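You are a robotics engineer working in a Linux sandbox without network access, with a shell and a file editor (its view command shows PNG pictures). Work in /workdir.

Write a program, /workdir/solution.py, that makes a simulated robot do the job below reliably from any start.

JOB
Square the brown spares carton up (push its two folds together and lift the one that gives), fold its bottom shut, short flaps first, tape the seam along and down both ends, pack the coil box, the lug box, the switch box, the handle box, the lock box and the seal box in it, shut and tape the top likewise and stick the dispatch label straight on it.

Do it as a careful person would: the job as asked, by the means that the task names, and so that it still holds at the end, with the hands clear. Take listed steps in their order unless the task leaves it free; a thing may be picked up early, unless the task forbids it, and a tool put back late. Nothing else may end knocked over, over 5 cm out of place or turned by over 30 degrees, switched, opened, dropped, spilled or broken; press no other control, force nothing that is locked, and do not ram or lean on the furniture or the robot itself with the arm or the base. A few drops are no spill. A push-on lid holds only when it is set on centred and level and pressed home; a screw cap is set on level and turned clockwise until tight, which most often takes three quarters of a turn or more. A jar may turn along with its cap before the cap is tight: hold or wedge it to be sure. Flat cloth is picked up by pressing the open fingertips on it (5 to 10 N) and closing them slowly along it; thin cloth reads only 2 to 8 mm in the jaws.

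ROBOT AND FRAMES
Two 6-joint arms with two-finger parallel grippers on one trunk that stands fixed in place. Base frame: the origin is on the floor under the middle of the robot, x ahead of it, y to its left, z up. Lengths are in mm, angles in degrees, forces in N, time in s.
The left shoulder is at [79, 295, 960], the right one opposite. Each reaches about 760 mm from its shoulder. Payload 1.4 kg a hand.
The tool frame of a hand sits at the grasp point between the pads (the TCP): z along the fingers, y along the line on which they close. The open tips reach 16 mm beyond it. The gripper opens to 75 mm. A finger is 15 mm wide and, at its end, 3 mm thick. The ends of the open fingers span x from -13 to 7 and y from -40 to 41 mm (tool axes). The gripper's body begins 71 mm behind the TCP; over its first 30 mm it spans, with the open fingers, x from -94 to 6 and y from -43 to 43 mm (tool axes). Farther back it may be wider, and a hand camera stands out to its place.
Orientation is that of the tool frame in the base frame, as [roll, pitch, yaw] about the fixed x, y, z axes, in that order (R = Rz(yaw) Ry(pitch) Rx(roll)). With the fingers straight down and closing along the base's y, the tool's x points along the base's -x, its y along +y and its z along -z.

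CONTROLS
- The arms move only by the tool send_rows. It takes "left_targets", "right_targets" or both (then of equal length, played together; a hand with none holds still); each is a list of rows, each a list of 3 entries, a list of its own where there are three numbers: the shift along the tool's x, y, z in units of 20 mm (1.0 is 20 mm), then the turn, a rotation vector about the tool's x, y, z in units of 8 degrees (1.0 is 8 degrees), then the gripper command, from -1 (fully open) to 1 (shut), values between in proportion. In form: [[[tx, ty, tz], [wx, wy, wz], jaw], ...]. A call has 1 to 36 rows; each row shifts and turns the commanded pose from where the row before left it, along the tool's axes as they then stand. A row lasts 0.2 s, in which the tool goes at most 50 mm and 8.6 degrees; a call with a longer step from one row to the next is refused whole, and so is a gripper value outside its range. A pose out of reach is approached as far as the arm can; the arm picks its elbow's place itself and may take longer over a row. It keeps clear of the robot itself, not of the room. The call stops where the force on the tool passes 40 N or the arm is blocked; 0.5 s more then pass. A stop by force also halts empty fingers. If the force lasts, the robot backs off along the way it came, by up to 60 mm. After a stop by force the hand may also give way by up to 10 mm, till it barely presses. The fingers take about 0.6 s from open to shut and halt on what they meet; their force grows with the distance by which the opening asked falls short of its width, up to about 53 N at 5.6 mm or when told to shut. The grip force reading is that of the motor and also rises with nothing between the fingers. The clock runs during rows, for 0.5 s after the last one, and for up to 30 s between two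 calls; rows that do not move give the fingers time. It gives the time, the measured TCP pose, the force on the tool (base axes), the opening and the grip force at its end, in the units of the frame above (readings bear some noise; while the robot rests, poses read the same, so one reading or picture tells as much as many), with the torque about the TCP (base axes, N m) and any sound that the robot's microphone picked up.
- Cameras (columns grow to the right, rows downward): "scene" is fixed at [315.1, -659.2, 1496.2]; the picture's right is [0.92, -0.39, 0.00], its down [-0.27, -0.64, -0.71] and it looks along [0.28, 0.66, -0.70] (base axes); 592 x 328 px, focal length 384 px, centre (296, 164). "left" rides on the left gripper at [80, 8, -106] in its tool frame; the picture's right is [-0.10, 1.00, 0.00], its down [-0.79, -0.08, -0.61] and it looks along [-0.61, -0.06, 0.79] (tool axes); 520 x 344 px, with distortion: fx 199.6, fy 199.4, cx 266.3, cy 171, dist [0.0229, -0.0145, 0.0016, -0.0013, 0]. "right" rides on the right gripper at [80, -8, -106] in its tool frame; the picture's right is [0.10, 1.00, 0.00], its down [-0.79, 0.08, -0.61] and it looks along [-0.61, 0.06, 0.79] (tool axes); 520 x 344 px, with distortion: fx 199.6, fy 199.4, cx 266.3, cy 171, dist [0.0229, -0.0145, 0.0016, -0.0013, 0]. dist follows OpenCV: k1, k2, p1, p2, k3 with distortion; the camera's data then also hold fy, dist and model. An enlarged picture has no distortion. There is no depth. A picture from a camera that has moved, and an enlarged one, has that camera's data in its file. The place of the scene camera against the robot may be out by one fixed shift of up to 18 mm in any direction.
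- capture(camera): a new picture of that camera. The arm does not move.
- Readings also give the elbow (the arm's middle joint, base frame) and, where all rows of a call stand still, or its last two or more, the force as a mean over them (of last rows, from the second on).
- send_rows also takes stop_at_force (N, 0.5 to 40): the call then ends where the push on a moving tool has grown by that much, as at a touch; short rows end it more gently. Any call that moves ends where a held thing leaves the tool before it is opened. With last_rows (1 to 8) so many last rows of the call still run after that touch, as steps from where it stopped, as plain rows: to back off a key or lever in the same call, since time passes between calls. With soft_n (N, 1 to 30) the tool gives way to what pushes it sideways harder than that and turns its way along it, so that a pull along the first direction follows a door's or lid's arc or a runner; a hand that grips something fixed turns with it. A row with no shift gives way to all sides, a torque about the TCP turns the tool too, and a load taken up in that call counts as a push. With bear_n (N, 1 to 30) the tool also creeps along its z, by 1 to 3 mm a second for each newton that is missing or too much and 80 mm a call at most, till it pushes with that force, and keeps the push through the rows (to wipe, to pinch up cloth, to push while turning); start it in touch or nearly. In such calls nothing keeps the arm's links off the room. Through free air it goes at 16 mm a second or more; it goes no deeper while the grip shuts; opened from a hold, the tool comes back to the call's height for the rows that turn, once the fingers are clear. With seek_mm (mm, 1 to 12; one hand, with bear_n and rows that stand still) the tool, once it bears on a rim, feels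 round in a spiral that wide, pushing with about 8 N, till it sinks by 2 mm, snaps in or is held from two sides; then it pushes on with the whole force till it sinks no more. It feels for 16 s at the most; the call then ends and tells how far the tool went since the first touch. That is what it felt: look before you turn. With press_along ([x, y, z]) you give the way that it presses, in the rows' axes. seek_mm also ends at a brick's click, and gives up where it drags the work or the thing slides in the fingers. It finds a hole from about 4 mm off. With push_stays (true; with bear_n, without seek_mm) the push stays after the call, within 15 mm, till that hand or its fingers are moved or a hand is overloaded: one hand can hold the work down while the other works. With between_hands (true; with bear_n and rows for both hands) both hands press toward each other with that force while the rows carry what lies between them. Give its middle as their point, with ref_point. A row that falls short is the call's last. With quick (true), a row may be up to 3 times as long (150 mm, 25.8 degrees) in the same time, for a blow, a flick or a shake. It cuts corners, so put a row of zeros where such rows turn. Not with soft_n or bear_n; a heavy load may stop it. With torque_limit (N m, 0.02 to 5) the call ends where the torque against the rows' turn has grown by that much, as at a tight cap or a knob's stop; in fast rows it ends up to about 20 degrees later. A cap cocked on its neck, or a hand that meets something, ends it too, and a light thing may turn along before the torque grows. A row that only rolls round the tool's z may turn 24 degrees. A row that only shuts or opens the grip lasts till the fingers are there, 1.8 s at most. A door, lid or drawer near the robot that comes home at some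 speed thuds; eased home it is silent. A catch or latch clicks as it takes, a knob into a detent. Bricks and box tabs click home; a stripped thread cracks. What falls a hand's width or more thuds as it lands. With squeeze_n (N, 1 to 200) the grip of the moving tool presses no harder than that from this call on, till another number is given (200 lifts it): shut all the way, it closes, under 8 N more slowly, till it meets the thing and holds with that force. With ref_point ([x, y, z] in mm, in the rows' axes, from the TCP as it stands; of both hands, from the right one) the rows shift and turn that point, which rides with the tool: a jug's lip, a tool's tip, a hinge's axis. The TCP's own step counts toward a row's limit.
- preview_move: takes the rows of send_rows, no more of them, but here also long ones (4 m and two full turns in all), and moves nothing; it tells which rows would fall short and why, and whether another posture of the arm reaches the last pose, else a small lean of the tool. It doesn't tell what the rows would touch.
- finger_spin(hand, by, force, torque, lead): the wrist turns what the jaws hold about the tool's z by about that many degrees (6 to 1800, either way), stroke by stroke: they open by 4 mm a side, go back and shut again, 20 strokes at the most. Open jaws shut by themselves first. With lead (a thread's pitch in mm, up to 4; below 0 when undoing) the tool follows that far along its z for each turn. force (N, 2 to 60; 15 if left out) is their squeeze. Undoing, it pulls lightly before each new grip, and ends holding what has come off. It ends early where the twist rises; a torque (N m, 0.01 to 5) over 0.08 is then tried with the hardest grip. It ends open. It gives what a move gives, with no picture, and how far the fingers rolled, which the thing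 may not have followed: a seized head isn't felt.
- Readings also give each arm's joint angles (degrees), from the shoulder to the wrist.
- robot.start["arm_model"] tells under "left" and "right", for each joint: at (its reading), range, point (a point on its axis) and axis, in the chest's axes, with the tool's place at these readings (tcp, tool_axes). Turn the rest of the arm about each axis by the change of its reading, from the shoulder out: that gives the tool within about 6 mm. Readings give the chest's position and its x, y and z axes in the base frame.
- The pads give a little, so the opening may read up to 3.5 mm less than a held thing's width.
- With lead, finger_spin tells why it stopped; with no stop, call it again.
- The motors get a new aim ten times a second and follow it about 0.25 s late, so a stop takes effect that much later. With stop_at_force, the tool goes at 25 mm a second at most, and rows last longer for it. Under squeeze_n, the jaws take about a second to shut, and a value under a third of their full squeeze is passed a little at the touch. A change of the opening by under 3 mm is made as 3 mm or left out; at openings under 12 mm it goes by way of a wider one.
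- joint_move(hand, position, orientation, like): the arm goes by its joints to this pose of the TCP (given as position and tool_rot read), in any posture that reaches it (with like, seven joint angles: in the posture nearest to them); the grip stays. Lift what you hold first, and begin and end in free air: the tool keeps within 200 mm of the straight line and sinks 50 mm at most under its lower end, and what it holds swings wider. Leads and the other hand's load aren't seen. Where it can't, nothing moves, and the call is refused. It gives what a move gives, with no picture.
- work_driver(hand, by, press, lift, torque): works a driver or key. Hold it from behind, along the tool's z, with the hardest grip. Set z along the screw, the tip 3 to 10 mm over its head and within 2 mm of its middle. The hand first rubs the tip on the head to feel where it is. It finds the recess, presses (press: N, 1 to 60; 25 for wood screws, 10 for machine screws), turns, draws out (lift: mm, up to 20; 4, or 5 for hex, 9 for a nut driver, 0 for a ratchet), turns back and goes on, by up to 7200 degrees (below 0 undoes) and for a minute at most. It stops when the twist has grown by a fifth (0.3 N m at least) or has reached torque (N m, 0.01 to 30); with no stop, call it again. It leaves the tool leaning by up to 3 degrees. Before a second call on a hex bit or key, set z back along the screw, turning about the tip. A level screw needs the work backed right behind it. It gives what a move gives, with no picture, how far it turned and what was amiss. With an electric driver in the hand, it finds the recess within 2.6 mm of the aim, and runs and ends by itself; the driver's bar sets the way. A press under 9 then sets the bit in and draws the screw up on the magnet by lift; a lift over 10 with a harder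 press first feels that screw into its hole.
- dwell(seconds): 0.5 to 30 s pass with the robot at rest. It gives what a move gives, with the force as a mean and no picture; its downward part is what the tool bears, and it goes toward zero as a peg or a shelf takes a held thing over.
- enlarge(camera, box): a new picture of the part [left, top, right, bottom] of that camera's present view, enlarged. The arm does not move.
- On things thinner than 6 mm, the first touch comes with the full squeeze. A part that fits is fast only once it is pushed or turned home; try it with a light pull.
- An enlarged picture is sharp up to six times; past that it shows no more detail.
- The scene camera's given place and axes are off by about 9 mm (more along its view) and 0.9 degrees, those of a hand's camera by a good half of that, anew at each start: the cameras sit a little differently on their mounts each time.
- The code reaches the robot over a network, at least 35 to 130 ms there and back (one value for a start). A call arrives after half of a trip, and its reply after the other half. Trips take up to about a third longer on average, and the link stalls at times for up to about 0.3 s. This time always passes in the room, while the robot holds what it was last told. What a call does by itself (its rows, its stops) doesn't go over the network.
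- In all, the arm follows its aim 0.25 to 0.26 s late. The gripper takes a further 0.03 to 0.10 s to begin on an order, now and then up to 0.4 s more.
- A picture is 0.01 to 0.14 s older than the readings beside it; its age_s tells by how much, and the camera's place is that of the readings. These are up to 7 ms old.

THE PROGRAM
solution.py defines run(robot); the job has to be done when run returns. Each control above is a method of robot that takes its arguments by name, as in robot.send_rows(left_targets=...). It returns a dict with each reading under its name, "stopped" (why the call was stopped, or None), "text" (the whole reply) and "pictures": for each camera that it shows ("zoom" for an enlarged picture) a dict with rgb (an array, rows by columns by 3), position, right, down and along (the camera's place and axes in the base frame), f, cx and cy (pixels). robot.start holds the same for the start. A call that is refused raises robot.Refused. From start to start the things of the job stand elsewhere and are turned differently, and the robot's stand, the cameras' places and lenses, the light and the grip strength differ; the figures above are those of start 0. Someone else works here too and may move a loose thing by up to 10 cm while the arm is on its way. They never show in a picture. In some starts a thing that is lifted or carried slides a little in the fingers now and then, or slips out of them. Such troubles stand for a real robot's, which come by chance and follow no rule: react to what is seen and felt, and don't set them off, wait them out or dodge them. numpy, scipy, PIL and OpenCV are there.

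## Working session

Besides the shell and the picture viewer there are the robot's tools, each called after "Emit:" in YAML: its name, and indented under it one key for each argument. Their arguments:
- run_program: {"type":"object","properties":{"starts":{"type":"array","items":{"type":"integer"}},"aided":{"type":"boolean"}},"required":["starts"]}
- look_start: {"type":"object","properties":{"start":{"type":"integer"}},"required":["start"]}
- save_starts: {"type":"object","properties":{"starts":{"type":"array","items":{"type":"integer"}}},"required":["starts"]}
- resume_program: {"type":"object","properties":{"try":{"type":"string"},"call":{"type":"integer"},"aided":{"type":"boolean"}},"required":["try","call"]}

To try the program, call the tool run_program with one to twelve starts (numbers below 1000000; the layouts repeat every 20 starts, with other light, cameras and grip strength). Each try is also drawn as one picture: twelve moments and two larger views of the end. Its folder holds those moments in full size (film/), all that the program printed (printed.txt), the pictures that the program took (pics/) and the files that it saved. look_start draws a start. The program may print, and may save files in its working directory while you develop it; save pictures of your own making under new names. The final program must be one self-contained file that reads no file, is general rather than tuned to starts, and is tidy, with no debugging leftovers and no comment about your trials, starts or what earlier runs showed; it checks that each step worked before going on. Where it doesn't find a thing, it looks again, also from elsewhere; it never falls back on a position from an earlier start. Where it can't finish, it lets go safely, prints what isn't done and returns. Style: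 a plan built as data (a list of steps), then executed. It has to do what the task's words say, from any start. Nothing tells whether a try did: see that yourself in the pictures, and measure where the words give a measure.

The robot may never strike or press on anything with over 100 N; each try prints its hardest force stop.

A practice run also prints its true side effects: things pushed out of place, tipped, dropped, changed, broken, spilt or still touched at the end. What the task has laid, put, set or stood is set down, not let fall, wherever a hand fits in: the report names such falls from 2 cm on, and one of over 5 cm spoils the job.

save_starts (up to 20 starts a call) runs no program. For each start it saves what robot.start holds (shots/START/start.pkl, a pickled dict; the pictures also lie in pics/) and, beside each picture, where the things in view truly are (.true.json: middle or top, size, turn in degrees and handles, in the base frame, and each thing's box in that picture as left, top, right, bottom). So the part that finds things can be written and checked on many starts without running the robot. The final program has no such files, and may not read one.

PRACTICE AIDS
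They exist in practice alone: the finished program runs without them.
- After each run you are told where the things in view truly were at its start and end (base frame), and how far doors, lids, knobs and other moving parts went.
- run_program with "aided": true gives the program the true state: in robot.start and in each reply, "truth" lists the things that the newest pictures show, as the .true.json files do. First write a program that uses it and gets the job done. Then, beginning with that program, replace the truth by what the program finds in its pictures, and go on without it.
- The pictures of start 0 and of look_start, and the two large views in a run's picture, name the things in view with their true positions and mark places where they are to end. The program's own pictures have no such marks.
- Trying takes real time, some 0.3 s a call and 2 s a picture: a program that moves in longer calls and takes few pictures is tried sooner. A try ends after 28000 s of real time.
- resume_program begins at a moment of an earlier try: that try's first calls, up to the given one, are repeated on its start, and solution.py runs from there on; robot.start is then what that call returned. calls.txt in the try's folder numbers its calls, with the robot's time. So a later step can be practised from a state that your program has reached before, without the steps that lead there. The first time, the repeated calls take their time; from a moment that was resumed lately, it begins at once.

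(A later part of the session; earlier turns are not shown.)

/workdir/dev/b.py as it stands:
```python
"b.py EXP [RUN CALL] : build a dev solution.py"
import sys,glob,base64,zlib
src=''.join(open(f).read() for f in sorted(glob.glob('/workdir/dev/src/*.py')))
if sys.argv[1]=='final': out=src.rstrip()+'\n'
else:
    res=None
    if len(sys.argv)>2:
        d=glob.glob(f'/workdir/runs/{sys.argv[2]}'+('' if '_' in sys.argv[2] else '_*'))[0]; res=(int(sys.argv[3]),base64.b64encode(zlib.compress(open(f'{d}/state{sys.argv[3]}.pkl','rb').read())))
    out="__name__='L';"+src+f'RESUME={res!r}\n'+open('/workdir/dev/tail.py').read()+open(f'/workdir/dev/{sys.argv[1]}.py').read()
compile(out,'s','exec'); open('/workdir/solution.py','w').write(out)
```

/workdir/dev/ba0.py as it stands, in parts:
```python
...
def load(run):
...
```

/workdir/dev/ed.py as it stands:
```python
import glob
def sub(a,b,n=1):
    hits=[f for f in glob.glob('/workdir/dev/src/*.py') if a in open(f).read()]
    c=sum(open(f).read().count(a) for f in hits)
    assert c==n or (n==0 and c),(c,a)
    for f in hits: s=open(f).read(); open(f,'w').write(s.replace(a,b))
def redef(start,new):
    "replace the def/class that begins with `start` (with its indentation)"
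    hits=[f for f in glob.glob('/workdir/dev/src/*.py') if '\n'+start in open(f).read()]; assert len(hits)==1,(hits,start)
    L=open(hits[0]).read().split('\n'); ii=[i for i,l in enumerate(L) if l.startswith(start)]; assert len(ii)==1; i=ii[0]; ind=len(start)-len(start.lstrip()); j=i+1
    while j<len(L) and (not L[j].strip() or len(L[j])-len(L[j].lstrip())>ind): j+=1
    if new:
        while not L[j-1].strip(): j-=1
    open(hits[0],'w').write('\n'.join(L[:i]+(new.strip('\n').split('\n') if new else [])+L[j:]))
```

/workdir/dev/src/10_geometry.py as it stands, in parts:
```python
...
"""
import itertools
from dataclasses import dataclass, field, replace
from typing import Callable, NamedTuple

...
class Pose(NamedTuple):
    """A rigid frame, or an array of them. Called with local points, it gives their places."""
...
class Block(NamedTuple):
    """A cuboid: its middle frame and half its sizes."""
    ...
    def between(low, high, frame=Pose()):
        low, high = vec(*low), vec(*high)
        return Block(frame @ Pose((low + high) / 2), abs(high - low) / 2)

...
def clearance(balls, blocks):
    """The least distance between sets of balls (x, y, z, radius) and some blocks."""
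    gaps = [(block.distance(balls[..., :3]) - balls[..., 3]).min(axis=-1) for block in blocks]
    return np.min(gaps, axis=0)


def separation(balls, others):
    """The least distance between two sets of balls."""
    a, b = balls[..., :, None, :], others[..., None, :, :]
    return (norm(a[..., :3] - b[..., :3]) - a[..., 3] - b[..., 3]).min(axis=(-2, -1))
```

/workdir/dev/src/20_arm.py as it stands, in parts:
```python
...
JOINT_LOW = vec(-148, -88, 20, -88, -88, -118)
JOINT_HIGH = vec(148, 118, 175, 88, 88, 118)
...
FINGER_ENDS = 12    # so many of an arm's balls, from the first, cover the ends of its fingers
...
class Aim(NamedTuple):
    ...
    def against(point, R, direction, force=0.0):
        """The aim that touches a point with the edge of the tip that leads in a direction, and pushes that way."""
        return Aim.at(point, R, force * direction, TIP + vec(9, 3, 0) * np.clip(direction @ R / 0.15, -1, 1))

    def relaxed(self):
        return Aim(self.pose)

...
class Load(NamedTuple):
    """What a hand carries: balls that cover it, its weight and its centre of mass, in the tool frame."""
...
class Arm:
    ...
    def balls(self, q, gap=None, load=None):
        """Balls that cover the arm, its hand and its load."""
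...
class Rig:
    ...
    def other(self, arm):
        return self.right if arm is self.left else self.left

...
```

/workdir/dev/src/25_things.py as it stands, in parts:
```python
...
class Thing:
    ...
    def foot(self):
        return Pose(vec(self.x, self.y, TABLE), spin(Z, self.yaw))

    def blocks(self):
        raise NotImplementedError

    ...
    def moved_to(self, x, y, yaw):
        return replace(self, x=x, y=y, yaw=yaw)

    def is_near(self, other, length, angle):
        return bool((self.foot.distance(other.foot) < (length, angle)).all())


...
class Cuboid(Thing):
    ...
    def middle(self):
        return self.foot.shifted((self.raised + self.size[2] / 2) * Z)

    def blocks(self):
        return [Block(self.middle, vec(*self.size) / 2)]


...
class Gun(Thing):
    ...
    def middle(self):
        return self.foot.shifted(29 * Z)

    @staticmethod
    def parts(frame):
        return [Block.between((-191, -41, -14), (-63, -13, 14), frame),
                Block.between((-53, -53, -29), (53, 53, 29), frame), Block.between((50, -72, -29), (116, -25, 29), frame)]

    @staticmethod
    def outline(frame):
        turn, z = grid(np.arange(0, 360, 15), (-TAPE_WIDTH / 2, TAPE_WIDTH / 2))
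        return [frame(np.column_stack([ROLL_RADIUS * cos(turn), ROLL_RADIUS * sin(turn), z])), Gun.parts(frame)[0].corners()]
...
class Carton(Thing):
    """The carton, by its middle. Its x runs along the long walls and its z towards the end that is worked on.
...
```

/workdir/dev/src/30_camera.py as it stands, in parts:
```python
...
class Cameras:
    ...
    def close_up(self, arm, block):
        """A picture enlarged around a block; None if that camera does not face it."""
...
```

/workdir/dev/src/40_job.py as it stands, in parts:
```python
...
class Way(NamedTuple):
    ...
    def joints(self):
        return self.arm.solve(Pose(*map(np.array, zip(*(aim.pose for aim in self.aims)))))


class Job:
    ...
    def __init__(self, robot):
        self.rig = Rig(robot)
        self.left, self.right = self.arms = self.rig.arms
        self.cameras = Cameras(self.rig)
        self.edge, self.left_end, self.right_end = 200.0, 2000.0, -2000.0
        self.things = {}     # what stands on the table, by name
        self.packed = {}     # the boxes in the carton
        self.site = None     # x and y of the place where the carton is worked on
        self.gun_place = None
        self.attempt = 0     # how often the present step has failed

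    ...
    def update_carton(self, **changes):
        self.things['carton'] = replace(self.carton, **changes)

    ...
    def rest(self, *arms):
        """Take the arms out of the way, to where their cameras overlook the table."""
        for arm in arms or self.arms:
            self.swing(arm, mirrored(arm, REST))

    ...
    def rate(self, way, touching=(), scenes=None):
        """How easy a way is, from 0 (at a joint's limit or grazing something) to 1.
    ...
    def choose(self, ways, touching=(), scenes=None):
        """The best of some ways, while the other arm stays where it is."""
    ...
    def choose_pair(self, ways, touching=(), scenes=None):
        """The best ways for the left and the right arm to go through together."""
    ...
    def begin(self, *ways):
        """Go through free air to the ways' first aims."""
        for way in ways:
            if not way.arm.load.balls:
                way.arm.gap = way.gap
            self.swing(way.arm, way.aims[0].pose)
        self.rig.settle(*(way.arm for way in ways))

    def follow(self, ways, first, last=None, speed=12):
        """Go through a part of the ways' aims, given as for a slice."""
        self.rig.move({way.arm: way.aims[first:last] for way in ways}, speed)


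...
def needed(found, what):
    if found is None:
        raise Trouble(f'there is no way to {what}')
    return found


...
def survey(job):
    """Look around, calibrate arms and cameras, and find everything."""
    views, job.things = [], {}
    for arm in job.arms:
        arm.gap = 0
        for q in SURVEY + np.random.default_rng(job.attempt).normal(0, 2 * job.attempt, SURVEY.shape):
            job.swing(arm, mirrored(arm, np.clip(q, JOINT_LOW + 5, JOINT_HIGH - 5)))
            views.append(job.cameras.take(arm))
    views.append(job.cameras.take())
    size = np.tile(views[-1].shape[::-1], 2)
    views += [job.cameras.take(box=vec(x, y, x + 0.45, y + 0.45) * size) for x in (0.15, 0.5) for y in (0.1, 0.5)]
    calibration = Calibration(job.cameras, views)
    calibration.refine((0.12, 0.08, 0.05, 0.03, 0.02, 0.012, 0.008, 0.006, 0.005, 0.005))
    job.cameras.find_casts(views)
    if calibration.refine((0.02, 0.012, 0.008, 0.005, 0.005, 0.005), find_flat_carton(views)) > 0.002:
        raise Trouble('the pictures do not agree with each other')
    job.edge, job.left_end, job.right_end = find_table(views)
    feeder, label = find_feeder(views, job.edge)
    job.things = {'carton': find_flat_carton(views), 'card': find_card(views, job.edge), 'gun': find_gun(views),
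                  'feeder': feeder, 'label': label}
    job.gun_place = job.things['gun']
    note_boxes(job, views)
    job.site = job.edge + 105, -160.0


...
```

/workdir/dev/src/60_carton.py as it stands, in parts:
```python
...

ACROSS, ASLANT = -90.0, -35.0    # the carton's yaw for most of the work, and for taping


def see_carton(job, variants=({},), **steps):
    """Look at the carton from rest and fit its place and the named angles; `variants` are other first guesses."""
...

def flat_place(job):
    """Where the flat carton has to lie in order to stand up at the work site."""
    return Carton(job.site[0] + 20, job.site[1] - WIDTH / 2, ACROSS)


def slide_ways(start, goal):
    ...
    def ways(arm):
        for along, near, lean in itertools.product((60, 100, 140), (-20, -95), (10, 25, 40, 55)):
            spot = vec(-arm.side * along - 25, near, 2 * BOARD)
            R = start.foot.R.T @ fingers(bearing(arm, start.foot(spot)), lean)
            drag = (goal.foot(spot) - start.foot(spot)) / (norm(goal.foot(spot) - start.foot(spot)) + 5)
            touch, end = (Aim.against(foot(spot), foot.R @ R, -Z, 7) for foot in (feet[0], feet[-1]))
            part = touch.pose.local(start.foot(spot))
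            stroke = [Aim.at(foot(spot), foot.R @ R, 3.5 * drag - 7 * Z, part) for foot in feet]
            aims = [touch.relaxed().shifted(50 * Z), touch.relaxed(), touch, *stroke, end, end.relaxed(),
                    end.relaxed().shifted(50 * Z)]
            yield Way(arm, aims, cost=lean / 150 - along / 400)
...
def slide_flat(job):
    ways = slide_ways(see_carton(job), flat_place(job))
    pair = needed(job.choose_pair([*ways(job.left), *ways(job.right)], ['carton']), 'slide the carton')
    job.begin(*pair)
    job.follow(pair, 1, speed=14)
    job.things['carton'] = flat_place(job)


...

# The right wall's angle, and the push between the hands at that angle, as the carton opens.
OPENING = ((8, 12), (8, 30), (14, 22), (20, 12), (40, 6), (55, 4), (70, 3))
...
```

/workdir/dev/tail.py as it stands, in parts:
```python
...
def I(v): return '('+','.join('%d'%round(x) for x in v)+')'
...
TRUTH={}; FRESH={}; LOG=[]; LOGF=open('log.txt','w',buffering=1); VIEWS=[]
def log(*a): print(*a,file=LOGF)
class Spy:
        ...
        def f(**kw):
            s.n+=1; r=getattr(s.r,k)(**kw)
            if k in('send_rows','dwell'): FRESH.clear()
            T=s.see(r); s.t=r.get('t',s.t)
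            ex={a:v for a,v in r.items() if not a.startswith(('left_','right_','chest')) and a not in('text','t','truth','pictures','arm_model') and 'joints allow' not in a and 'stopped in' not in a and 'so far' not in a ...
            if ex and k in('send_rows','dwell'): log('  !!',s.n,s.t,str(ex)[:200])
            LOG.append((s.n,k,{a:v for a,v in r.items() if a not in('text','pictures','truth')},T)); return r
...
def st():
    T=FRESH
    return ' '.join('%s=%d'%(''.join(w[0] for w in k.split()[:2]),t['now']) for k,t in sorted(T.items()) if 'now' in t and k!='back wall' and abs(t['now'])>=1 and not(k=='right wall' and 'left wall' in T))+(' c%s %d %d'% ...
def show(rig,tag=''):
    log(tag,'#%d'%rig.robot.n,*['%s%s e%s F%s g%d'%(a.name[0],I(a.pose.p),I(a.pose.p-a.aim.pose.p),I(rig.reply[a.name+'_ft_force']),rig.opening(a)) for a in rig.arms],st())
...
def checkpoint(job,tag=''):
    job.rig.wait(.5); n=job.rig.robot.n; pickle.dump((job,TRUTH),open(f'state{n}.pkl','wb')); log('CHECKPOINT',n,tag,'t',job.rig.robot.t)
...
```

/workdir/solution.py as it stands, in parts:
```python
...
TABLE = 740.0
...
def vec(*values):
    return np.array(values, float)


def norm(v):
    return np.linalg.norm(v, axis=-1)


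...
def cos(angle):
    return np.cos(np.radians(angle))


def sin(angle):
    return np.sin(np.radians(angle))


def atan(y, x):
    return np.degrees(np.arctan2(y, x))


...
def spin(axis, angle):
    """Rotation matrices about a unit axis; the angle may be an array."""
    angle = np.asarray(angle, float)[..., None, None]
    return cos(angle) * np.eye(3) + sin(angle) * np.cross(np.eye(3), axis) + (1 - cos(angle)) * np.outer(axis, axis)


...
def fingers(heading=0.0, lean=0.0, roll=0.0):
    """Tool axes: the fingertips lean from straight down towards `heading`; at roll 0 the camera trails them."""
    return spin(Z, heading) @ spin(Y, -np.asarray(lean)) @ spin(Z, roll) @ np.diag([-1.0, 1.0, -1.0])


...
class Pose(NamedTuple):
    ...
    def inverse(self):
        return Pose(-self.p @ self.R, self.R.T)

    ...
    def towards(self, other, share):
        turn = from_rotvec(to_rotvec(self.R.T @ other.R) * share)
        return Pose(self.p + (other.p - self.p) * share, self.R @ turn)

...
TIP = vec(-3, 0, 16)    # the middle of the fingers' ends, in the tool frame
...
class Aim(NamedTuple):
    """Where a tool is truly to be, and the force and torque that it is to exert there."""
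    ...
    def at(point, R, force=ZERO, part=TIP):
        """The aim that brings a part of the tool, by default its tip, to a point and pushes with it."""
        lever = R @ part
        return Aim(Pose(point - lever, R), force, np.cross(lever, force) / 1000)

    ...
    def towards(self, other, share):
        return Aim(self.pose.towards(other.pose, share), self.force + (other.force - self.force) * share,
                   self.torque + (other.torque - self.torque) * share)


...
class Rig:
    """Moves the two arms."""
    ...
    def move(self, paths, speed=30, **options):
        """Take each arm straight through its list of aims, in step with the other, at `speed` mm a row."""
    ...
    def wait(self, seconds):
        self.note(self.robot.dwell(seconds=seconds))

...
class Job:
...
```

```bash
cd /workdir/dev; python3 - <<'E'
s=open('src/60_carton.py').read(); i=s.index("# The right wall's angle"); s=s[:i]+'''# The angle of the end walls, and the push between the hands at that angle, as the carton opens.
OPENING = ((0, 7), (0, 12), (8, 12), (8, 30), (14, 22), (20, 12), (40, 6), (55, 4), (75, 3), (98, 3))


def opening_ways(job, lean):
    """Ways to hold the left fold on the table while the right one is pushed towards it and lifted."""
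    carton = job.carton
    stages = [stage for stage in OPENING if carton.corner < 10 or stage[0] > carton.corner]
    stages = stages if carton.corner < 10 else [(carton.corner, 1)] + stages
    along = carton.foot.R[:, 0]
    base = carton.foot((-WIDTH / 2 * cos(carton.corner), 0, 2))
    for arm, toe, less in itertools.product(job.arms, (0, 12, 25), (0, 3)):
        inward = arm.side * along
        R = fingers(carton.yaw + 90 - arm.side * (90 - toe), lean - less, 90 * arm.side)
        crease = base - (LENGTH / 2 + 2) * inward
        if arm is job.left:
            pushes = [Aim.at(crease, R, push * inward - min(push / 2.5, 6) * Z) for _, push in stages]
        else:
            pushes = [Aim.at(crease + np.interp(angle, (14, 55), (WIDTH, WIDTH - 18)) * (cos(angle) * along + sin(angle) * Z),
                             R, push * inward - 1.5 * (angle < 10) * Z) for angle, push in stages]
        beside = pushes[0].relaxed().shifted(-20 * inward)
        yield Way(arm, [beside.shifted(35 * Z), beside, Aim.at(beside.pose(TIP), R, -1.5 * Z), *pushes], cost=less / 10)


def open_up(job):
    lean = (45, 48, 43, 50, 41)[job.attempt % 5]
    pair = needed(job.choose_pair(opening_ways(job, lean), ['carton']), 'reach both folds')
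    job.begin(*pair)
    job.follow(pair, 1, speed=8)
    job.rig.wait(CREASE_TIME)
    job.update_carton(corner=60)
    left, right = (way.aims for way in pair)
    eased = right[-3].relaxed()
    job.rig.move({job.right: [right[-2], eased, eased.shifted(50 * job.carton.foot.R[:, 0])], job.left: [left[-1], left[-1], left[0]]}, 12)


def opened(job):
    def shifted(corner, way):
        x, y, _ = flat_place(job).foot(way * WIDTH / 2 * (cos(corner) - 1) * X)
        return {'corner': corner, 'x': x, 'y': y}

    return see_carton(job, [shifted(corner, 1) for corner in (2, 20, 40, 60, 80)], corner=8).corner > 50


def overbend(job):
    """Lean the walls past upright by a fingertip on top, so that they spring back square."""
    carton, along = job.carton, job.carton.foot.R[:, 0]
    base = carton.foot(-WIDTH / 2 * cos(carton.corner) * X)
    angles = [carton.corner, (carton.corner + 95) / 2, 95, 115, job.wall_bend, 115, 92]

    def on_top(angle):
        return base + (80 + WIDTH * cos(angle)) * along + (2 * BOARD + WIDTH * sin(angle)) * Z

    def ways():
        for heading, lean in itertools.product((0, 30, 60), (5, 20, 35)):
            R = fingers(heading, lean)
            pulls = [(5 * WIDTH * cos(angle) + WALL_SPRING * min(angle - carton.corner, 0.38 * angle)) / WIDTH / sin(angle)
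                     for angle in angles[:5]] + [0, 0]
            aims = [Aim.at(on_top(angle), R, -5 * Z - pull * along) for angle, pull in zip(angles, pulls)]
            first, last = aims[0].relaxed(), aims[-1].relaxed()
            yield Way(job.right, [first.shifted(35 * Z), first, Aim.at(on_top(angles[0]), R, -5 * Z), *aims, last,
                                  last.shifted(35 * Z)], cost=lean / 100)

    stops = [way._replace(aims=way.aims[:3] + [Aim.at(way.aims[3].pose(TIP), way.aims[3].pose.R, -4 * Z)])
             for way in opening_ways(job, 45) if way.arm is job.left]
    stop = job.choose(stops, ['carton']) if carton.corner < 78 else None
    if stop:
        job.begin(stop)
        job.follow([stop], 1)
    way = needed(job.choose(ways(), ['carton']), 'reach the top of the carton')
    job.begin(way)
    job.follow([way], 1, 6, speed=9)
    if stop:
        job.rig.move({job.left: [stop.aims[0].shifted(-20 * along)]})
        job.update_carton(corner=95, x=base[0], y=base[1])
        job.rest(job.left)
    job.follow([way], 6, 8, speed=9)
    job.rig.wait(CREASE_TIME)
    job.follow([way], 8, speed=9)
    job.update_carton(corner=90, x=base[0], y=base[1])


def square(job):
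    short = 90 - see_carton(job, corner=6).corner
    job.wall_bend = min(job.wall_bend + short, 152)
    return abs(short) < 4


# ---------------------------------------------------------------------------------- turning and folding the carton

def carry_ways(job, poses, squeeze):
    """Ways to squeeze the carton by its end walls and take its middle through some poses.

    The open left hand turns with the carton; the shut right one is the pivot that it turns on.
    """
    def way(arm, turns, gap, cost):
        aims = [Aim.against(pose(-arm.side * (LENGTH / 2 + BOARD) * X), R, arm.side * pose.R[:, 0], squeeze)
                for pose, R in zip(poses, turns)]
        first, last = aims[0].relaxed(), aims[-1].relaxed()
        before, after = (-arm.side * pose.R[:, 0] for pose in (poses[0], poses[-1]))
        return Way(arm, [first.shifted(30 * before), first, *aims, last, last.shifted(30 * after)], gap, cost)

    for phase, cone in itertools.product(range(0, 360, 15), (0, -12, 12, -24, 24, -35, 35)):
        own = spin(X, phase) @ spin(Y, 90 + cone)
        yield way(job.left, [pose.R @ own for pose in poses], 60, abs(cone) / 200)
    slant = np.array([atan(pose.R[1, 0], pose.R[0, 0]) for pose in poses]) - ACROSS
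    for toe, more, lean, roll in itertools.product((0, 25, 50, 75), (0, 0.5, 1), (20, 35, 50, 65), (45, 0, -45, -90)):
        yield way(job.right, fingers(90 + slant - toe - more * slant, lean, roll), 0, toe / 400 + more / 10 - lean / 200)


def carry(job, end, lift):
    """Lift the carton between the hands and set it down with its middle at the pose `end`."""
    start = job.carton.middle
    height = max(start.p[2], end.p[2]) + lift
    aloft = [start.towards(end, share) for share in np.linspace(0, 1, 5)]
    poses = [start] + [pose.shifted((height - pose.p[2]) * Z) for pose in aloft] + [end]
    scenes = [job.carton.blocks(pose) for pose in [start] * 2 + poses + [end] * 2]
    pair = needed(job.choose_pair(carry_ways(job, poses, 8), ['carton'], scenes), 'take the carton by its ends')
    job.begin(*pair)
    job.follow(pair, 1, speed=10)


def stand_up(job):
    """Turn the end that faces the robot up."""
    goal = replace(job.carton.moved_to(*job.site, ACROSS), lying=False)
    carry(job, goal.middle, TABLE + 162 - max(goal.middle.p[2], job.carton.middle.p[2]))
    job.things['carton'] = goal


def standing(job):
    return not see_carton(job, [{'lying': False}, {'lying': True}]).lying


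def turn_aslant(job):
    goal = job.carton.moved_to(job.site[0] - 10, job.site[1], ASLANT)
    carry(job, goal.middle, 15)
    job.things['carton'] = goal


def aslant(job):
    return abs(see_carton(job, [{'yaw': yaw} for yaw in range(-90, -20, 15)]).yaw - ASLANT) < 10


def fold_ways(job, flaps, angles, reach, torque):
    """Ways to push two opposite flaps over with a fingertip each, `reach` from their creases."""
    for (arm, name), toe, lean, roll, straighten in itertools.product(
            zip(job.arms, flaps), range(-75, 76, 25), (25, 38, 50, 62), (0, -45, 45, -90, 90), (0, 28)):
        upright = job.carton.flap(name, 0).R
        start, aims = fingers(atan(upright[1, 1], upright[0, 1]) + toe, lean, roll), []
        for angle in angles:
            flap = job.carton.flap(name, angle)
            R = spin(upright[:, 0], -straighten * angle / angles[-1]) @ start
            force = torque * 1000 / reach * min((angle - angles[0]) / 70, 1)
            aims.append(Aim.against(flap((0, -BOARD / 2, reach)), R, flap.R[:, 1], force))
        clear = aims[0].shifted(-25 * job.carton.flap(name, angles[0]).R[:, 1])
        yield Way(arm, [clear] + aims, cost=abs(toe) / 300 + abs(lean - 50) / 200)


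def fold(job, flaps, angle, reach, torque):
    """Fold two opposite flaps over together and hold them there till their creases have set."""
    angles = np.linspace(min(getattr(job.carton, name) for name in flaps), angle, 6)
    scenes = [replace(job.carton, **dict.fromkeys(flaps, each)).blocks() for each in (angles[0], *angles)]
    pair = needed(job.choose_pair(fold_ways(job, flaps, angles, reach, torque), ['carton'], scenes), 'reach the flaps')
    job.begin(*pair)
    job.follow(pair, 1, speed=7)
    job.rig.wait(CREASE_TIME)
    springs_to = np.flatnonzero(angles > 0.5 * angle)[0]
    back = {way.arm: [aim.relaxed() for aim in way.aims[-2:springs_to:-1]] for way in pair}
    job.rig.move({arm: aims + [aims[-1].shifted(-45 * aims[-1].pose.R[:, 2])] for arm, aims in back.items()}, 9)
    job.update_carton(**dict.fromkeys(flaps, 0.6 * angle))


def fold_short(job):
    fold(job, ('left', 'right'), 144, 55, 0.2)


def short_folded(job):
    carton = see_carton(job, left=20, right=20)
    return min(carton.left, carton.right) > 60


def fold_long(job):
    fold(job, ('back', 'front'), 90, 48, 0.42)


def long_folded(job):
    carton = see_carton(job, front=16, back=16)
    return min(carton.front, carton.back) > 42


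'''
open('src/60_carton.py','w').write(s)
from ed import *
sub("ACROSS, ASLANT = -90.0, -35.0    # the carton's yaw for most of the work, and for taping\n","""ACROSS, ASLANT = -90.0, -35.0    # the carton's yaw for most of the work, and for taping
CREASE_TIME = 12                 # seconds for which a crease is held to make it set
WALL_SPRING = 13                 # N mm for each degree that the walls are bent from where they rest
""")
sub("        self.attempt = 0 ","        self.wall_bend = 140 # how far the walls are bent in order to come back square\n        self.attempt = 0 ")
sub("job.edge + 105, -160.0","job.edge + 105, -145.0")
E
cat > src/90_plan.py <<'E'
# ---------------------------------------------------------------------------------------------------- the plan

class Step(NamedTuple):
    name: str
    act: Callable
    done: Callable    # looks or feels whether the step has worked
    args: tuple = ()
    tries: int = 4


PLAN = [
    Step('find everything', survey, all_found),
    Step('make room', make_room, room_made),
    Step('slide the flat carton into reach', slide_flat, flat_in_place),
    Step('push the folds together', open_up, opened),
    Step('square the carton up', overbend, square),
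    Step('turn its bottom up', stand_up, standing),
    Step('fold the short bottom flaps', fold_short, short_folded),
    Step('turn the carton', turn_aslant, aslant),
    Step('fold the long bottom flaps', fold_long, long_folded),
]


E
cat > go.py <<'E'
STOP=99
def experiment(job):
    while getattr(job,'step',0)<min(STOP,len(PLAN)):
        job.step=getattr(job,'step',0); s=PLAN[job.step]
        for job.attempt in range(TRIES):
            log('==',job.step,s.name,job.attempt); t=time.process_time()
            s.act(job,*s.args); ok=s.done(job,*s.args); report(job); log('   ok',ok,'cpu',round(time.process_time()-t))
            if ok: break
        else: print('FAILED',s.name); return
        job.step+=1; checkpoint(job,s.name)
TRIES=1
E
cat >> tail.py <<'E'
def report(job):
    c=job.carton; t=TRUTH['carton']
    if not hasattr(job,'G'):
        tc=vec(*t['centre'])+75*spin(Z,t['yaw'])@X; job.G=c.foot@Carton(tc[0],tc[1],t['yaw']).foot.inverse()
        log('   edge',job.edge,job.left_end,job.right_end,'gauge',I(c.foot.p-tc),*[a.offset for a in job.arms])
    log('   seen',I((c.x,c.y,c.yaw)),'corner %d'%c.corner,'lying'*c.lying,I((c.front,c.right,c.back,c.left)),'| true',st())
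    bad=[(n,I(job.G(TRUTH[n+' box']['centre'])-job.things[n].middle.p)) for n in BOXES if n in job.things and n+' box' in TRUTH and norm(job.G(TRUTH[n+' box']['centre'])-job.things[n].middle.p)>8]
    if bad: log('   boxes off',bad)
def _traced(f):
    def g(s,*a,**k):
        try: return f(s,*a,**k)
        finally:
            if VERBOSE: show(s,'    '+f.__name__)
    return g
VERBOSE=0
Rig.move=_traced(Rig.move)
_wait=Rig.wait
def _w(s,t):
    _wait(s,t)
    if t>3: show(s,'    wait')
Rig.wait=_w
E
sed -i 's/^STOP=99/STOP=5/' go.py; python3 b.py go; python3 -m pyflakes ../solution.py 2>&1 | head
```

```text
python3.13: No module named pyflakes
```

Emit:
run_program:
  starts: [0]
  aided: true

```text
start 0: the program ran to its end; ended at 116 s after 81 calls; force stops 0; side effects: none; picture: runs/031_start0/film.png
truly, at the start (base frame, mm): brown spares carton middle [493.0, -65.0, 742.0], turned -75.0 degrees; coil box middle [620.0, 199.0, 759.0], turned -93.0 degrees; brown spares carton inside top [450.0, -76.0, 818.0], turned -75.0 degrees; lug box middle [615.0, 103.0, 757.0], turned 108.0 degrees; switch box middle [524.0, 132.0, 755.0], turned -177.0 degrees; handle box middle [436.0, 208.0, 754.0], turned -80.0 degrees; lock box middle [573.0, 320.0, 753.0], turned -13.0 degrees; seal box middle [492.0, 302.0, 752.0], turned -3.0 degrees; dispatch label middle [725.0, 154.0, 815.0], turned -79.0 degrees; brown spares carton front bottom flap middle [407.0, -88.0, 742.0], turned to 0.0 degrees (shut 90.0, open 0.0); brown spares carton left bottom flap middle [402.0, -53.0, 748.0], turned to 0.0 degrees (shut 90.0, open 0.0); brown spares carton back bottom flap middle [445.0, -233.0, 751.0], turned to 0.0 degrees (shut 90.0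, open 0.0); brown spares carton left wall middle [484.0, -31.0, 748.0], turned to 2.0 degrees (shut 90.0, open 0.0); brown spares carton back wall middle [531.0, -210.0, 751.0], turned to 178.0 degrees (shut 90.0, open 0.0); brown spares carton left top flap middle [567.0, -10.0, 748.0], turned to 0.0 degrees (shut 90.0, open 0.0); brown spares carton front top flap middle [579.0, -43.0, 742.0], turned to 0.0 degrees (shut 90.0, open 0.0)
truly, at the end (base frame, mm): brown spares carton middle [489.0, -127.0, 742.0], turned -88.0 degrees; coil box middle [620.0, 199.0, 759.0], turned -93.0 degrees; brown spares carton inside top [445.0, -129.0, 818.0], turned -88.0 degrees; lug box middle [615.0, 103.0, 757.0], turned 108.0 degrees; switch box middle [400.0, 278.0, 755.0], turned 73.0 degrees; handle box middle [436.0, 208.0, 754.0], turned -80.0 degrees; lock box middle [573.0, 320.0, 753.0], turned -13.0 degrees; seal box middle [492.0, 302.0, 752.0], turned -3.0 degrees; dispatch label middle [725.0, 154.0, 815.0], turned -79.0 degrees; brown spares carton back bottom flap middle [407.0, -280.0, 751.0], turned to 0.0 degrees (shut 90.0, open 0.0); brown spares carton front bottom flap middle [401.0, -131.0, 742.0], turned to 0.0 degrees (shut 90.0, open 0.0); brown spares carton left bottom flap middle [403.0, -95.0, 748.0], turned to 0.4 degrees (shut 90.0, open 0.0); brown spares carton back wall middle [496.0, -277.0, 751.0], turned to 178.0 degrees (shut 90.0, open 0.0); brown spares carton left wall middle [488.0, -92.0, 748.0], turned to 2.0 degrees (shut 90.0, open 0.0); brown spares carton back top flap middle [585.0, -273.0, 751.0], turned to 0.0 degrees (shut 90.0, open 0.0); brown spares carton front top flap middle [578.0, -123.0, 742.0], turned to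 0.0 degrees (shut 90.0, open 0.0)
truly, parts that move: brown spares carton front bottom flap turns from 90 (shut) to 0 (open) degrees: 0 at the start, 0 to 0 on the way, 0 at the end; brown spares carton left bottom flap turns from 90 (shut) to 0 (open) degrees: 0 at the start, 0 to 0.4 on the way, 0.4 at the end; brown spares carton back bottom flap turns from 90 (shut) to 0 (open) degrees: 0 at the start, 0 to 0 on the way, 0 at the end; brown spares carton left wall turns from 90 (shut) to 0 (open) degrees: 2 at the start, 2 to 2 on the way, 2 at the end; brown spares carton back wall turns from 90 (shut) to 0 (open) degrees: 178 at the start, 178 to 178 on the way, 178 at the end; brown spares carton left top flap turns from 90 (shut) to 0 (open) degrees: 0 at the start, 0 to 0 on the way, 0 at the end; brown spares carton front top flap turns from 90 (shut) to 0 (open) degrees: 0 at the start, 0 to 0 on the way, 0 at the end; brown spares carton back top flap turns from 90 (shut) to 0 (open) degrees: 0 at the start, 0 to 0 on the way, 0 at the end
EXC Trouble('there is no way to reach both folds')
```

```bash
cd /workdir; cat > dev/lg <<'E'
#!/bin/bash
n=$(ls /workdir/runs | tail -1 | cut -c1-3); for d in /workdir/runs/${1:-$n}_*; do echo "# $d"; cut -c1-${W:-200} $d/log.txt | grep -v '^ *\^' | tail -${N:-60}; done
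E
chmod +x dev/lg; dev/lg
```

```text
# /workdir/runs/031_start0
== 0 find everything 0
   edge 344.0 444.0 -844.0 gauge (-10,0,-2) [ 0.1 -0.3 -0.1  0.2 -0.   1.8] [-0.2  0.4 -0.5  5.1  0.3 -1.6]
   seen (502,-137,-76) corner 2 lying (0,0,0,0) | true lw=2 c(493,-65,742) -75 0
   ok True cpu 10
CHECKPOINT 38 find everything t 59.9
== 1 make room 0
   seen (502,-137,-76) corner 2 lying (0,0,0,0) | true lw=2 c(493,-65,742) -75 0
   ok True cpu 2
CHECKPOINT 67 make room t 94.1
== 2 slide the flat carton into reach 0
   seen (484,-201,-88) corner 2 lying (0,0,0,0) | true lw=2 c(489,-127,742) -88 0
   ok True cpu 1
CHECKPOINT 81 slide the flat carton into reach t 115.7
== 3 push the folds together 0
Traceback (most recent call last):
  File "solution.py", line 1644, in run
    try: experiment(job)
         ~~~~~~~~~~^^^^^
  File "solution.py", line 1674, in experiment
    s.act(job,*s.args); ok=s.done(job,*s.args); report(job); log('   ok',ok,'cpu',round(time.process_time()-t))
    ~~~~~^^^^^^^^^^^^^
  File "solution.py", line 1418, in open_up
    pair = needed(job.choose_pair(opening_ways(job, lean), ['carton']), 'reach both folds')
  File "solution.py", line 1157, in needed
    raise Trouble(f'there is no way to {what}')
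L.Trouble: there is no way to reach both folds
```

```bash
cd /workdir/dev; cat > why.py <<'E'
def why(j,w,touching=(),scenes=None):
    a=w.arm; q=w.joints(); B=a.balls(q,w.gap); b=a.balls(q,w.gap,Load())[:,FINGER_ENDS:]; m=np.minimum(q-JOINT_LOW,JOINT_HIGH-q); o=j.rig.other(a)
    near=min([(clearance(B,t.blocks()).min(),n) for n,t in j.things.items() if n not in touching]+[(99,'')])
    own=[clearance(x,s) for x,s in zip(b,scenes)] if scenes else clearance(b,[k for n in touching for k in j.things[n].blocks()]) if touching else []
    return f'{a.name[0]} cost{w.cost:.2f} margin{I(m.min(1))} q{m.min(0).argmin()+1} {near[1]}={near[0]:.0f} table={clearance(b,[j.table]).min():.0f} own{I(own)} sep={separation(B,o.balls(o.q)).min():.0f}'
def _why(f):
    def g(j,ways,touching=(),scenes=None,**k):
        ways=list(ways); r=f(j,ways,touching,scenes,**k)
        if r is None and touching and ways:
            for a in j.arms:
                ws=[w for w in ways if w.arm is a]
                if ws: log('   NO WAY',why(j,max(ws,key=lambda w:j.rate(w,touching,scenes)),touching,scenes))
        elif r is not None and WHY:
            for w in ([r] if isinstance(r,Way) else r): log('   way',why(j,w,touching,scenes))
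        return r
    return g
WHY=0
Job.choose=_why(Job.choose); Job.choose_pair=_why(Job.choose_pair)
E
sed -i "s#open('/workdir/dev/tail.py').read()#open('/workdir/dev/tail.py').read()+open('/workdir/dev/why.py').read()#" b.py
cat >> L.py <<'E'
log=print
exec(open('/workdir/dev/why.py').read()); WHY=1
def state(run,n):
    "a job from a checkpoint whose arms go where they are told"
    j,T=pickle.load(open(glob.glob(f'/workdir/runs/{run}'+('' if '_' in run else '_*'))[0]+f'/state{n}.pkl','rb')); j.T=T; ideal(j); return j
def ideal(j):
    def send(commands,**k):
        for a,p in commands.items(): a.command=a.reading=p[-1]
    j.rig.send=send; j.rig.wait=lambda s:0
E
python3 - <<'E'
from L import *
j=state('031',81)
try: open_up(j)
except Trouble as e: print(e)
for w in opening_ways(j,45):
    if w.arm is j.right: print(why(j,w,['carton']))
E
```

```text
   NO WAY l cost0.00 margin(52,52,52,53,53,53,53,53,53,53,53,53,53) q5 lug=24 table=23 own(86,61,61,47,47,47,47,47,47,47,47,47,47) sep=309
   NO WAY r cost0.30 margin(28,33,33,38,38,36,36,34,34,35,37,41,48) q4 gun=-17 table=26 own(81,56,56,42,42,55,55,65,73,103,122,141,144) sep=430
there is no way to reach both folds
r cost0.00 margin(-16,-12,-12,-11,-11,-13,-13,-14,-15,-6,-1,5,15) q4 gun=-6 table=23 own(75,51,51,41,41,55,55,64,73,101,119,138,142) sep=435
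r cost0.30 margin(-14,-10,-10,-9,-9,-11,-11,-12,-8,-2,2,7,16) q4 gun=-9 table=26 own(78,53,53,42,42,57,57,67,75,103,122,141,144) sep=431
r cost0.00 margin(3,7,7,15,15,13,13,12,12,14,18,24,33) q4 gun=-22 table=23 own(82,58,58,43,43,57,57,66,73,101,119,138,142) sep=433
r cost0.30 margin(7,12,12,18,18,16,16,15,15,16,19,24,33) q4 gun=-17 table=26 own(83,57,57,43,43,57,57,67,75,103,122,141,144) sep=430
r cost0.00 margin(27,31,31,37,37,35,35,33,33,34,38,43,45) q4 gun=-22 table=23 own(80,57,57,42,42,55,55,64,72,100,119,138,142) sep=433
r cost0.30 margin(28,33,33,38,38,36,36,34,34,35,37,41,48) q4 gun=-17 table=26 own(81,56,56,42,42,55,55,65,73,103,122,141,144) sep=430
```

```bash
cd /workdir/dev; python3 - <<'E'
from ed import *
redef("    def parts(frame):",'''
    def parts(frame):
        """The handle, the head and the roll."""
        spans = [((-191, -41, -14), (-63, -13, 14)), ((50, -72, -29), (116, -25, 29)),
                 ((-53, -34, -29), (53, 34, 29)), ((-34, -53, -29), (34, 53, 29))]
        return [Block.between(low, high, frame) for low, high in spans]
''')
redef("def flat_place(job):",'''
def choose_flat_place(job):
    """A place near the work site where both hands can get at the flat carton's folds."""
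    trial = copy(job)
    trial.things = {name: thing for name, thing in job.things.items() if name not in BOXES}

    def merit(place):
        trial.things['carton'] = place
        ways = list(opening_ways(place, 47))
        ease = min(max(trial.rate(way, ['carton']) - way.cost for way in ways if way.arm is arm) for arm in job.arms)
        return ease - norm(vec(place.x, place.y + WIDTH / 2) - job.site) / 200

    return max((Carton(job.edge + x, y, ACROSS) for x in range(80, 190, 25) for y in range(-230, -130, 20)), key=merit)
''')
sub("flat_place(job)","job.flat_place",0); sub("choose_job.flat_place","choose_flat_place(job)")
sub("def opening_ways(job, lean):","def opening_ways(carton, lean):")
sub("""lifted.\"\"\"
    carton = job.carton
""","""lifted.\"\"\"
""")
sub("def opening_ways(carton, lean):","def opening_ways(job, lean):")
sub("""pushed towards it and lifted.\"\"\"
""","""pushed towards it and lifted.\"\"\"
    carton = job.carton
""")
sub("opening_ways(place, 47)","opening_ways(trial, 47)")
sub("import itertools\n","import itertools\nfrom copy import copy\n")
sub("self.gun_place = None","self.gun_place = self.flat_place = None")
sub("    job.site = job.edge + 105, -145.0\n","    job.site = job.edge + 105, -145.0\n    job.flat_place = choose_flat_place(job)\n")
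sub("3.5 * drag","5.5 * drag")
sub("is_near(job.flat_place, 25, 7)","is_near(job.flat_place, 15, 5)")
E
python3 - <<'E'
from L import *
j=state('031',81); j.flat_place=choose_flat_place(j); print(j.flat_place); slide_flat(j)
open_up(j); j.rest(); j.update_carton(y=j.carton.y+37); overbend(j); j.rest(); stand_up(j); j.rest(); fold_short(j); j.rest(); turn_aslant(j); j.rest(); fold_long(j); j.rest()
E
cp go.py g1.py; cat >> g1.py <<'E'
_e=experiment
def experiment(job):
    global VERBOSE
    job.flat_place=choose_flat_place(job); job.step=1; _e(job)
_f=Job.follow
def follow(s,ways,first,last=None,speed=12):
    if s.step<3: return _f(s,ways,first,last,speed)
    for i in range(len(ways[0].aims))[first:last]: _f(s,ways,i,i+1,speed); show(s.rig,'  %d'%i)
Job.follow=follow
E
python3 b.py g1 031 81
```

```text
Carton(x=np.float64(424.0), y=-230, yaw=-90.0, corner=2.0, lying=True, lower=0.0, front=0.0, right=0.0, back=0.0, left=0.0)Traceback (most recent call last):
  File "<stdin>", line 2, in <module>
  File "src", line 1394, in slide_flat
  File "src", line 1353, in see_carton
  File "src", line 1090, in look
  File "src", line 728, in close_up
  File "src", line 706, in take
AttributeError: 'Rig' object has no attribute 'robot'
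```

```bash
cd /workdir/dev; cat >> L.py <<'E'
    globals().update(see_carton=lambda job,*a,**k:(job.rest(),job.carton)[1], locate_box=lambda job,n:job.things[n])
E
python3 - <<'E'
from L import *
j=state('031',81); j.flat_place=choose_flat_place(j); slide_flat(j)
open_up(j); j.rest(); j.update_carton(y=j.carton.y+37); overbend(j); j.rest(); stand_up(j); j.rest(); fold_short(j); j.rest(); turn_aslant(j); j.rest(); fold_long(j); j.rest()
E
```

```text
   way l cost-0.28 margin(35,44,44,44,45,46,47,47,47,39) q4 =99 table=57 own(99,49,49,49,49,49,51,51,51,100) sep=82
   way r cost-0.28 margin(48,57,57,57,60,63,59,59,59,55) q4 =99 table=57 own(95,45,45,45,45,45,45,45,45,95) sep=417
   way l cost0.00 margin(48,48,48,49,49,49,49,49,49,49,49,49,49) q5 lug=59 table=23 own(86,61,61,47,47,47,47,47,47,47,47,47,47) sep=294
   way r cost0.00 margin(30,35,35,40,40,37,37,36,35,36,39,43,44) q4 gun=31 table=23 own(80,57,57,42,42,55,55,64,72,100,119,138,142) sep=114
   way l cost0.00 margin(48,48,48,49) q5 lug=59 table=23 own(76,58,58,41) sep=286
   way r cost0.05 margin(24,31,31,31,28,26,28,33,28,26,26,19) q4 =99 table=153 own(84,49,49,49,66,69,55,16,55,69,69,104) sep=110
   way l cost0.12 margin(25,26,26,43,41,32,23,15,15,15,15) q5 handle=34 table=32 own(63,33,33,33,33,33,33,33,33,33,63) sep=220
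   way r cost-0.26 margin(23,23,23,23,24,24,24,24,24,24,23) q5 =99 table=24 own(56,26,26,26,23,22,22,22,22,22,52) sep=453
   way l cost0.08 margin(59,61,57,48,42,39,40) q3 =99 table=176 own(52,30,40,34,15,5,4) sep=142
   way r cost0.08 margin(28,34,38,43,48,51,54) q4 =99 table=176 own(52,30,40,34,15,5,4) sep=381
   way l cost0.06 margin(20,23,23,23,35,23,19,23,19,19,16) q4 handle=38 table=38 own(73,43,43,43,43,43,43,43,43,43,73) sep=154
   way r cost-0.14 margin(17,15,15,16,30,37,30,25,25,25,24) q3 =99 table=124 own(32,11,11,11,11,11,11,11,11,11,32) sep=421
   way l cost0.14 margin(19,26,30,29,33,34,34) q3 =99 table=149 own(52,30,38,43,43,37,25) sep=169
   way r cost0.00 margin(42,44,45,46,48,48,48) q5 =99 table=197 own(56,32,41,48,45,34,19) sep=360
```

```bash
cd /workdir/dev; sed -i 's/^STOP=5/STOP=99/' go.py; python3 b.py g1 031 81
```

```text
(no output)
```

Emit:
resume_program:
  try: "031_start0"
  call: 81
  aided: true

```text
start 0: the program ran to its end; ended at 190 s after 43 calls; force stops 0; side effects: none; picture: runs/032_start0/film.png
truly, at the start (base frame, mm): brown spares carton middle [493.0, -65.0, 742.0], turned -75.0 degrees; coil box middle [620.0, 199.0, 759.0], turned -93.0 degrees; brown spares carton inside top [450.0, -76.0, 818.0], turned -75.0 degrees; lug box middle [615.0, 103.0, 757.0], turned 108.0 degrees; switch box middle [524.0, 132.0, 755.0], turned -177.0 degrees; handle box middle [436.0, 208.0, 754.0], turned -80.0 degrees; lock box middle [573.0, 320.0, 753.0], turned -13.0 degrees; seal box middle [492.0, 302.0, 752.0], turned -3.0 degrees; dispatch label middle [725.0, 154.0, 815.0], turned -79.0 degrees; brown spares carton front bottom flap middle [407.0, -88.0, 742.0], turned to 0.0 degrees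 (shut 90.0, open 0.0); brown spares carton left bottom flap middle [402.0, -53.0, 748.0], turned to 0.0 degrees (shut 90.0, open 0.0); brown spares carton back bottom flap middle [445.0, -233.0, 751.0], turned to 0.0 degrees (shut 90.0, open 0.0); brown spares carton left wall middle [484.0, -31.0, 748.0], turned to 2.0 degrees (shut 90.0, open 0.0); brown spares carton back wall middle [531.0, -210.0, 751.0], turned to 178.0 degrees (shut 90.0, open 0.0); brown spares carton left top flap middle [567.0, -10.0, 748.0], turned to 0.0 degrees (shut 90.0, open 0.0); brown spares carton front top flap middle [579.0, -43.0, 742.0], turned to 0.0 degrees (shut 90.0, open 0.0)
truly, at the end (base frame, mm): brown spares carton middle [446.0, -137.0, 742.0], turned -90.0 degrees; coil box middle [620.0, 199.0, 759.0], turned -93.0 degrees; brown spares carton inside top [401.0, -137.0, 819.0], turned -90.0 degrees; lug box middle [615.0, 103.0, 757.0], turned 108.0 degrees; switch box middle [400.0, 278.0, 755.0], turned 73.0 degrees; handle box middle [436.0, 208.0, 754.0], turned -80.0 degrees; lock box middle [573.0, 320.0, 753.0], turned -13.0 degrees; seal box middle [492.0, 302.0, 752.0], turned -3.0 degrees; dispatch label middle [725.0, 154.0, 815.0], turned -79.0 degrees; brown spares carton back bottom flap middle [357.0, -287.0, 751.0], turned to 0.5 degrees (shut 90.0, open 0.0); brown spares carton front bottom flap middle [357.0, -137.0, 742.0], turned to -0.0 degrees (shut 90.0, open 0.0); brown spares carton left bottom flap middle [360.0, -102.0, 748.0], turned to 0.4 degrees (shut 90.0, open 0.0); brown spares carton back wall middle [446.0, -287.0, 751.0], turned to 178.0 degrees (shut 90.0, open 0.0); brown spares carton left wall middle [445.0, -102.0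, 748.0], turned to 2.0 degrees (shut 90.0, open 0.0); brown spares carton back top flap middle [535.0, -286.0, 751.0], turned to 0.1 degrees (shut 90.0, open 0.0); brown spares carton front top flap middle [534.0, -137.0, 742.0], turned to 0.4 degrees (shut 90.0, open 0.0)
truly, parts that move: brown spares carton front bottom flap turns from 90 (shut) to 0 (open) degrees: 0 at the start, 0 to 0 on the way, -0 at the end; brown spares carton left bottom flap turns from 90 (shut) to 0 (open) degrees: 0 at the start, 0 to 0.4 on the way, 0.4 at the end; brown spares carton back bottom flap turns from 90 (shut) to 0 (open) degrees: 0 at the start, 0 to 0.5 on the way, 0.5 at the end; brown spares carton left wall turns from 90 (shut) to 0 (open) degrees: 2 at the start, 2 to 2 on the way, 2 at the end; brown spares carton back wall turns from 90 (shut) to 0 (open) degrees: 178 at the start, 178 to 178 on the way, 178 at the end; brown spares carton left top flap turns from 90 (shut) to 0 (open) degrees: 0 at the start, -0.8 to 0 on the way, -0.8 at the end; brown spares carton front top flap turns from 90 (shut) to 0 (open) degrees: 0 at the start, 0 to 0.5 on the way, 0.4 at the end; brown spares carton back top flap turns from 90 (shut) to 0 (open) degrees: 0 at the start, 0 to 0.1 on the way, 0.1 at the end
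FAILED push the folds together
```

```bash
cd /workdir; dev/lg
```

```text
# /workdir/runs/032_start0
== 1 make room 0
   seen (484,-201,-88) corner 2 lying (0,0,0,0) | true lw=2 c(489,-127,742) -88 0
   boxes off [('lock', '(8,-2,0)')]
   ok True cpu 1
CHECKPOINT 85 make room t 118.6
== 2 slide the flat carton into reach 0
   seen (433,-226,-88) corner 2 lying (0,0,0,0) | true lw=2 c(440,-151,742) -89 0
   boxes off [('lock', '(8,-2,0)')]
   ok True cpu 1
CHECKPOINT 100 slide the flat carton into reach t 140.8
== 3 push the folds together 0
  1 #106 l(424,-8,754) e(0,0,0) F(0,1,2) g0 r(431,-442,753) e(0,0,0) F(0,0,1) g0 lw=2 c(440,-151,742) -89 0
  2 #107 l(424,-8,754) e(0,-1,0) F(0,1,3) g0 r(431,-443,751) e(0,-1,-2) F(0,-1,2) g0 lw=2 c(440,-151,742) -89 0
  3 #108 l(424,-28,754) e(-1,-1,1) F(-2,8,4) g0 r(426,-421,751) e(-5,1,-3) F(0,-8,2) g0 lw=2 c(440,-148,742) -89 0
  4 #109 l(423,-29,754) e(-2,-1,0) F(-1,12,5) g0 r(427,-421,750) e(-4,1,-3) F(1,-13,0) g0 lw=2 c(440,-148,742) -89 0
  5 #110 l(423,-29,754) e(-1,-1,1) F(-1,12,6) g0 r(427,-420,766) e(-4,1,-9) F(0,-12,0) g0 lw=2 c(441,-148,746) -89 2
  6 #111 l(422,-30,755) e(-2,-3,1) F(-1,30,5) g0 r(425,-416,770) e(-6,4,-5) F(0,-30,2) g0 lw=2 c(441,-148,748) -89 3
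  7 #112 l(423,-29,754) e(-2,-2,1) F(2,22,7) g0 r(425,-416,786) e(-6,1,-4) F(0,-22,1) g0 lw=2 c(441,-147,753) -89 6
  8 #113 l(424,-28,754) e(-1,-1,1) F(-2,13,7) g0 r(427,-414,802) e(-3,-4,-1) F(-1,-15,1) g0 lw=2 c(442,-146,757) -89 8
  9 #114 l(425,-25,754) e(1,3,1) F(0,9,4) g0 r(438,-401,840) e(8,-24,-3) F(1,-11,3) g0 lw=2 c(447,-141,768) -88 14
  10 #115 l(427,-19,754) e(2,9,1) F(-1,8,4) g0 r(448,-387,860) e(19,-39,-2) F(0,-12,3) g0 lw=2 c(454,-132,774) -87 17
  11 #116 l(429,-11,754) e(4,17,1) F(0,11,6) g0 r(464,-365,884) e(36,-59,4) F(1,-15,6) g0 lw=2 c(461,-120,782) -84 21
  12 #117 l(418,-4,755) e(-7,24,1) F(-3,16,11) g0 r(501,-333,907) e(75,-80,23) F(4,-19,8) g0 lw=2 c(474,-103,790) -77 26
    wait #118 l(417,-3,755) e(-8,24,1) F(-3,15,11) g0 r(500,-333,907) e(74,-80,23) F(5,-18,8) g0 lw=2 c(474,-103,790) -77 26
   seen (438,-210,-90) corner 2 lying (0,0,0,0) | true lw=2 c(446,-137,742) -90 0
   boxes off [('lock', '(8,-2,0)')]
   ok False cpu 1
```

```bash
cd /workdir/dev; cat > g2.py <<'E'
def experiment(job):
    rig=job.rig; L,R=job.arms
    def th(): return FRESH.get('left wall',FRESH.get('right wall',{'now':-1}))['now']
    for ll,lr,roll,lift in ((28,0,-90,15),(28,10,-90,15),(45,0,-90,15),(28,0,-90,0),(20,-8,-90,15),(28,20,0,15),(35,5,-90,15)):
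        c=see_carton(job); u=c.foot.R[:,0]
        RL=fingers(c.yaw,ll,90)@spin(Y,-10); RR=fingers(c.yaw+180-(roll==0)*15,lr,roll)
        A,C=c.foot((-187,0,2)),c.foot((190+6*(roll==0),0,1+3*(roll==0)))
        H=lambda o,z,zr,F,N,Nr:{L:[Aim.at(A-o*u+z*Z,RL,F*u-N*Z)],R:[Aim.at(C+o*u+zr*Z,RR,-F*u-Nr*Z)]}
        job.begin(*[Way(a,p) for a,p in H(20,35,35,0,0,0).items()])
        for h in (H(20,0,0,0,2,1),H(0,0,0,7,3,1),H(0,0,0,10,4,0)): rig.move(h,10)
        t0=th(); o=[]
        for F in range(12,37,3):
            rig.move(H(0,0,lift,F,5,0),8); o.append(th())
            if th()>t0+.6: break
        log((ll,lr,roll,lift),F,t0,o); show(rig)
        if lr==0 and ll==28 and lift: job.cameras.close_up(None,Block(Pose(C+15*Z),vec(30,30,30))); job.cameras.close_up(R,Block(Pose(C+15*Z),vec(20,20,20)));job.cameras.close_up(L,Block(Pose(A),vec(20,20,20)))
        for h in (H(0,0,0,4,0,0),H(25,5,5,0,0,0),H(25,40,40,0,0,0)): rig.move(h,12)
        p=c.foot((110,0,8)); rig.move({R:[Aim.at(p+40*Z,RR),Aim.at(p,RR),Aim.at(p,RR,-4*Z),Aim.at(p+40*Z,RR)]})
E
python3 b.py g2 032 100; python3 -c "
from L import *
print(fingers(-90,28,90)@spin(Y,-10)@Z)"
```

```text
[ 0.2 -0.5 -0.9]
```

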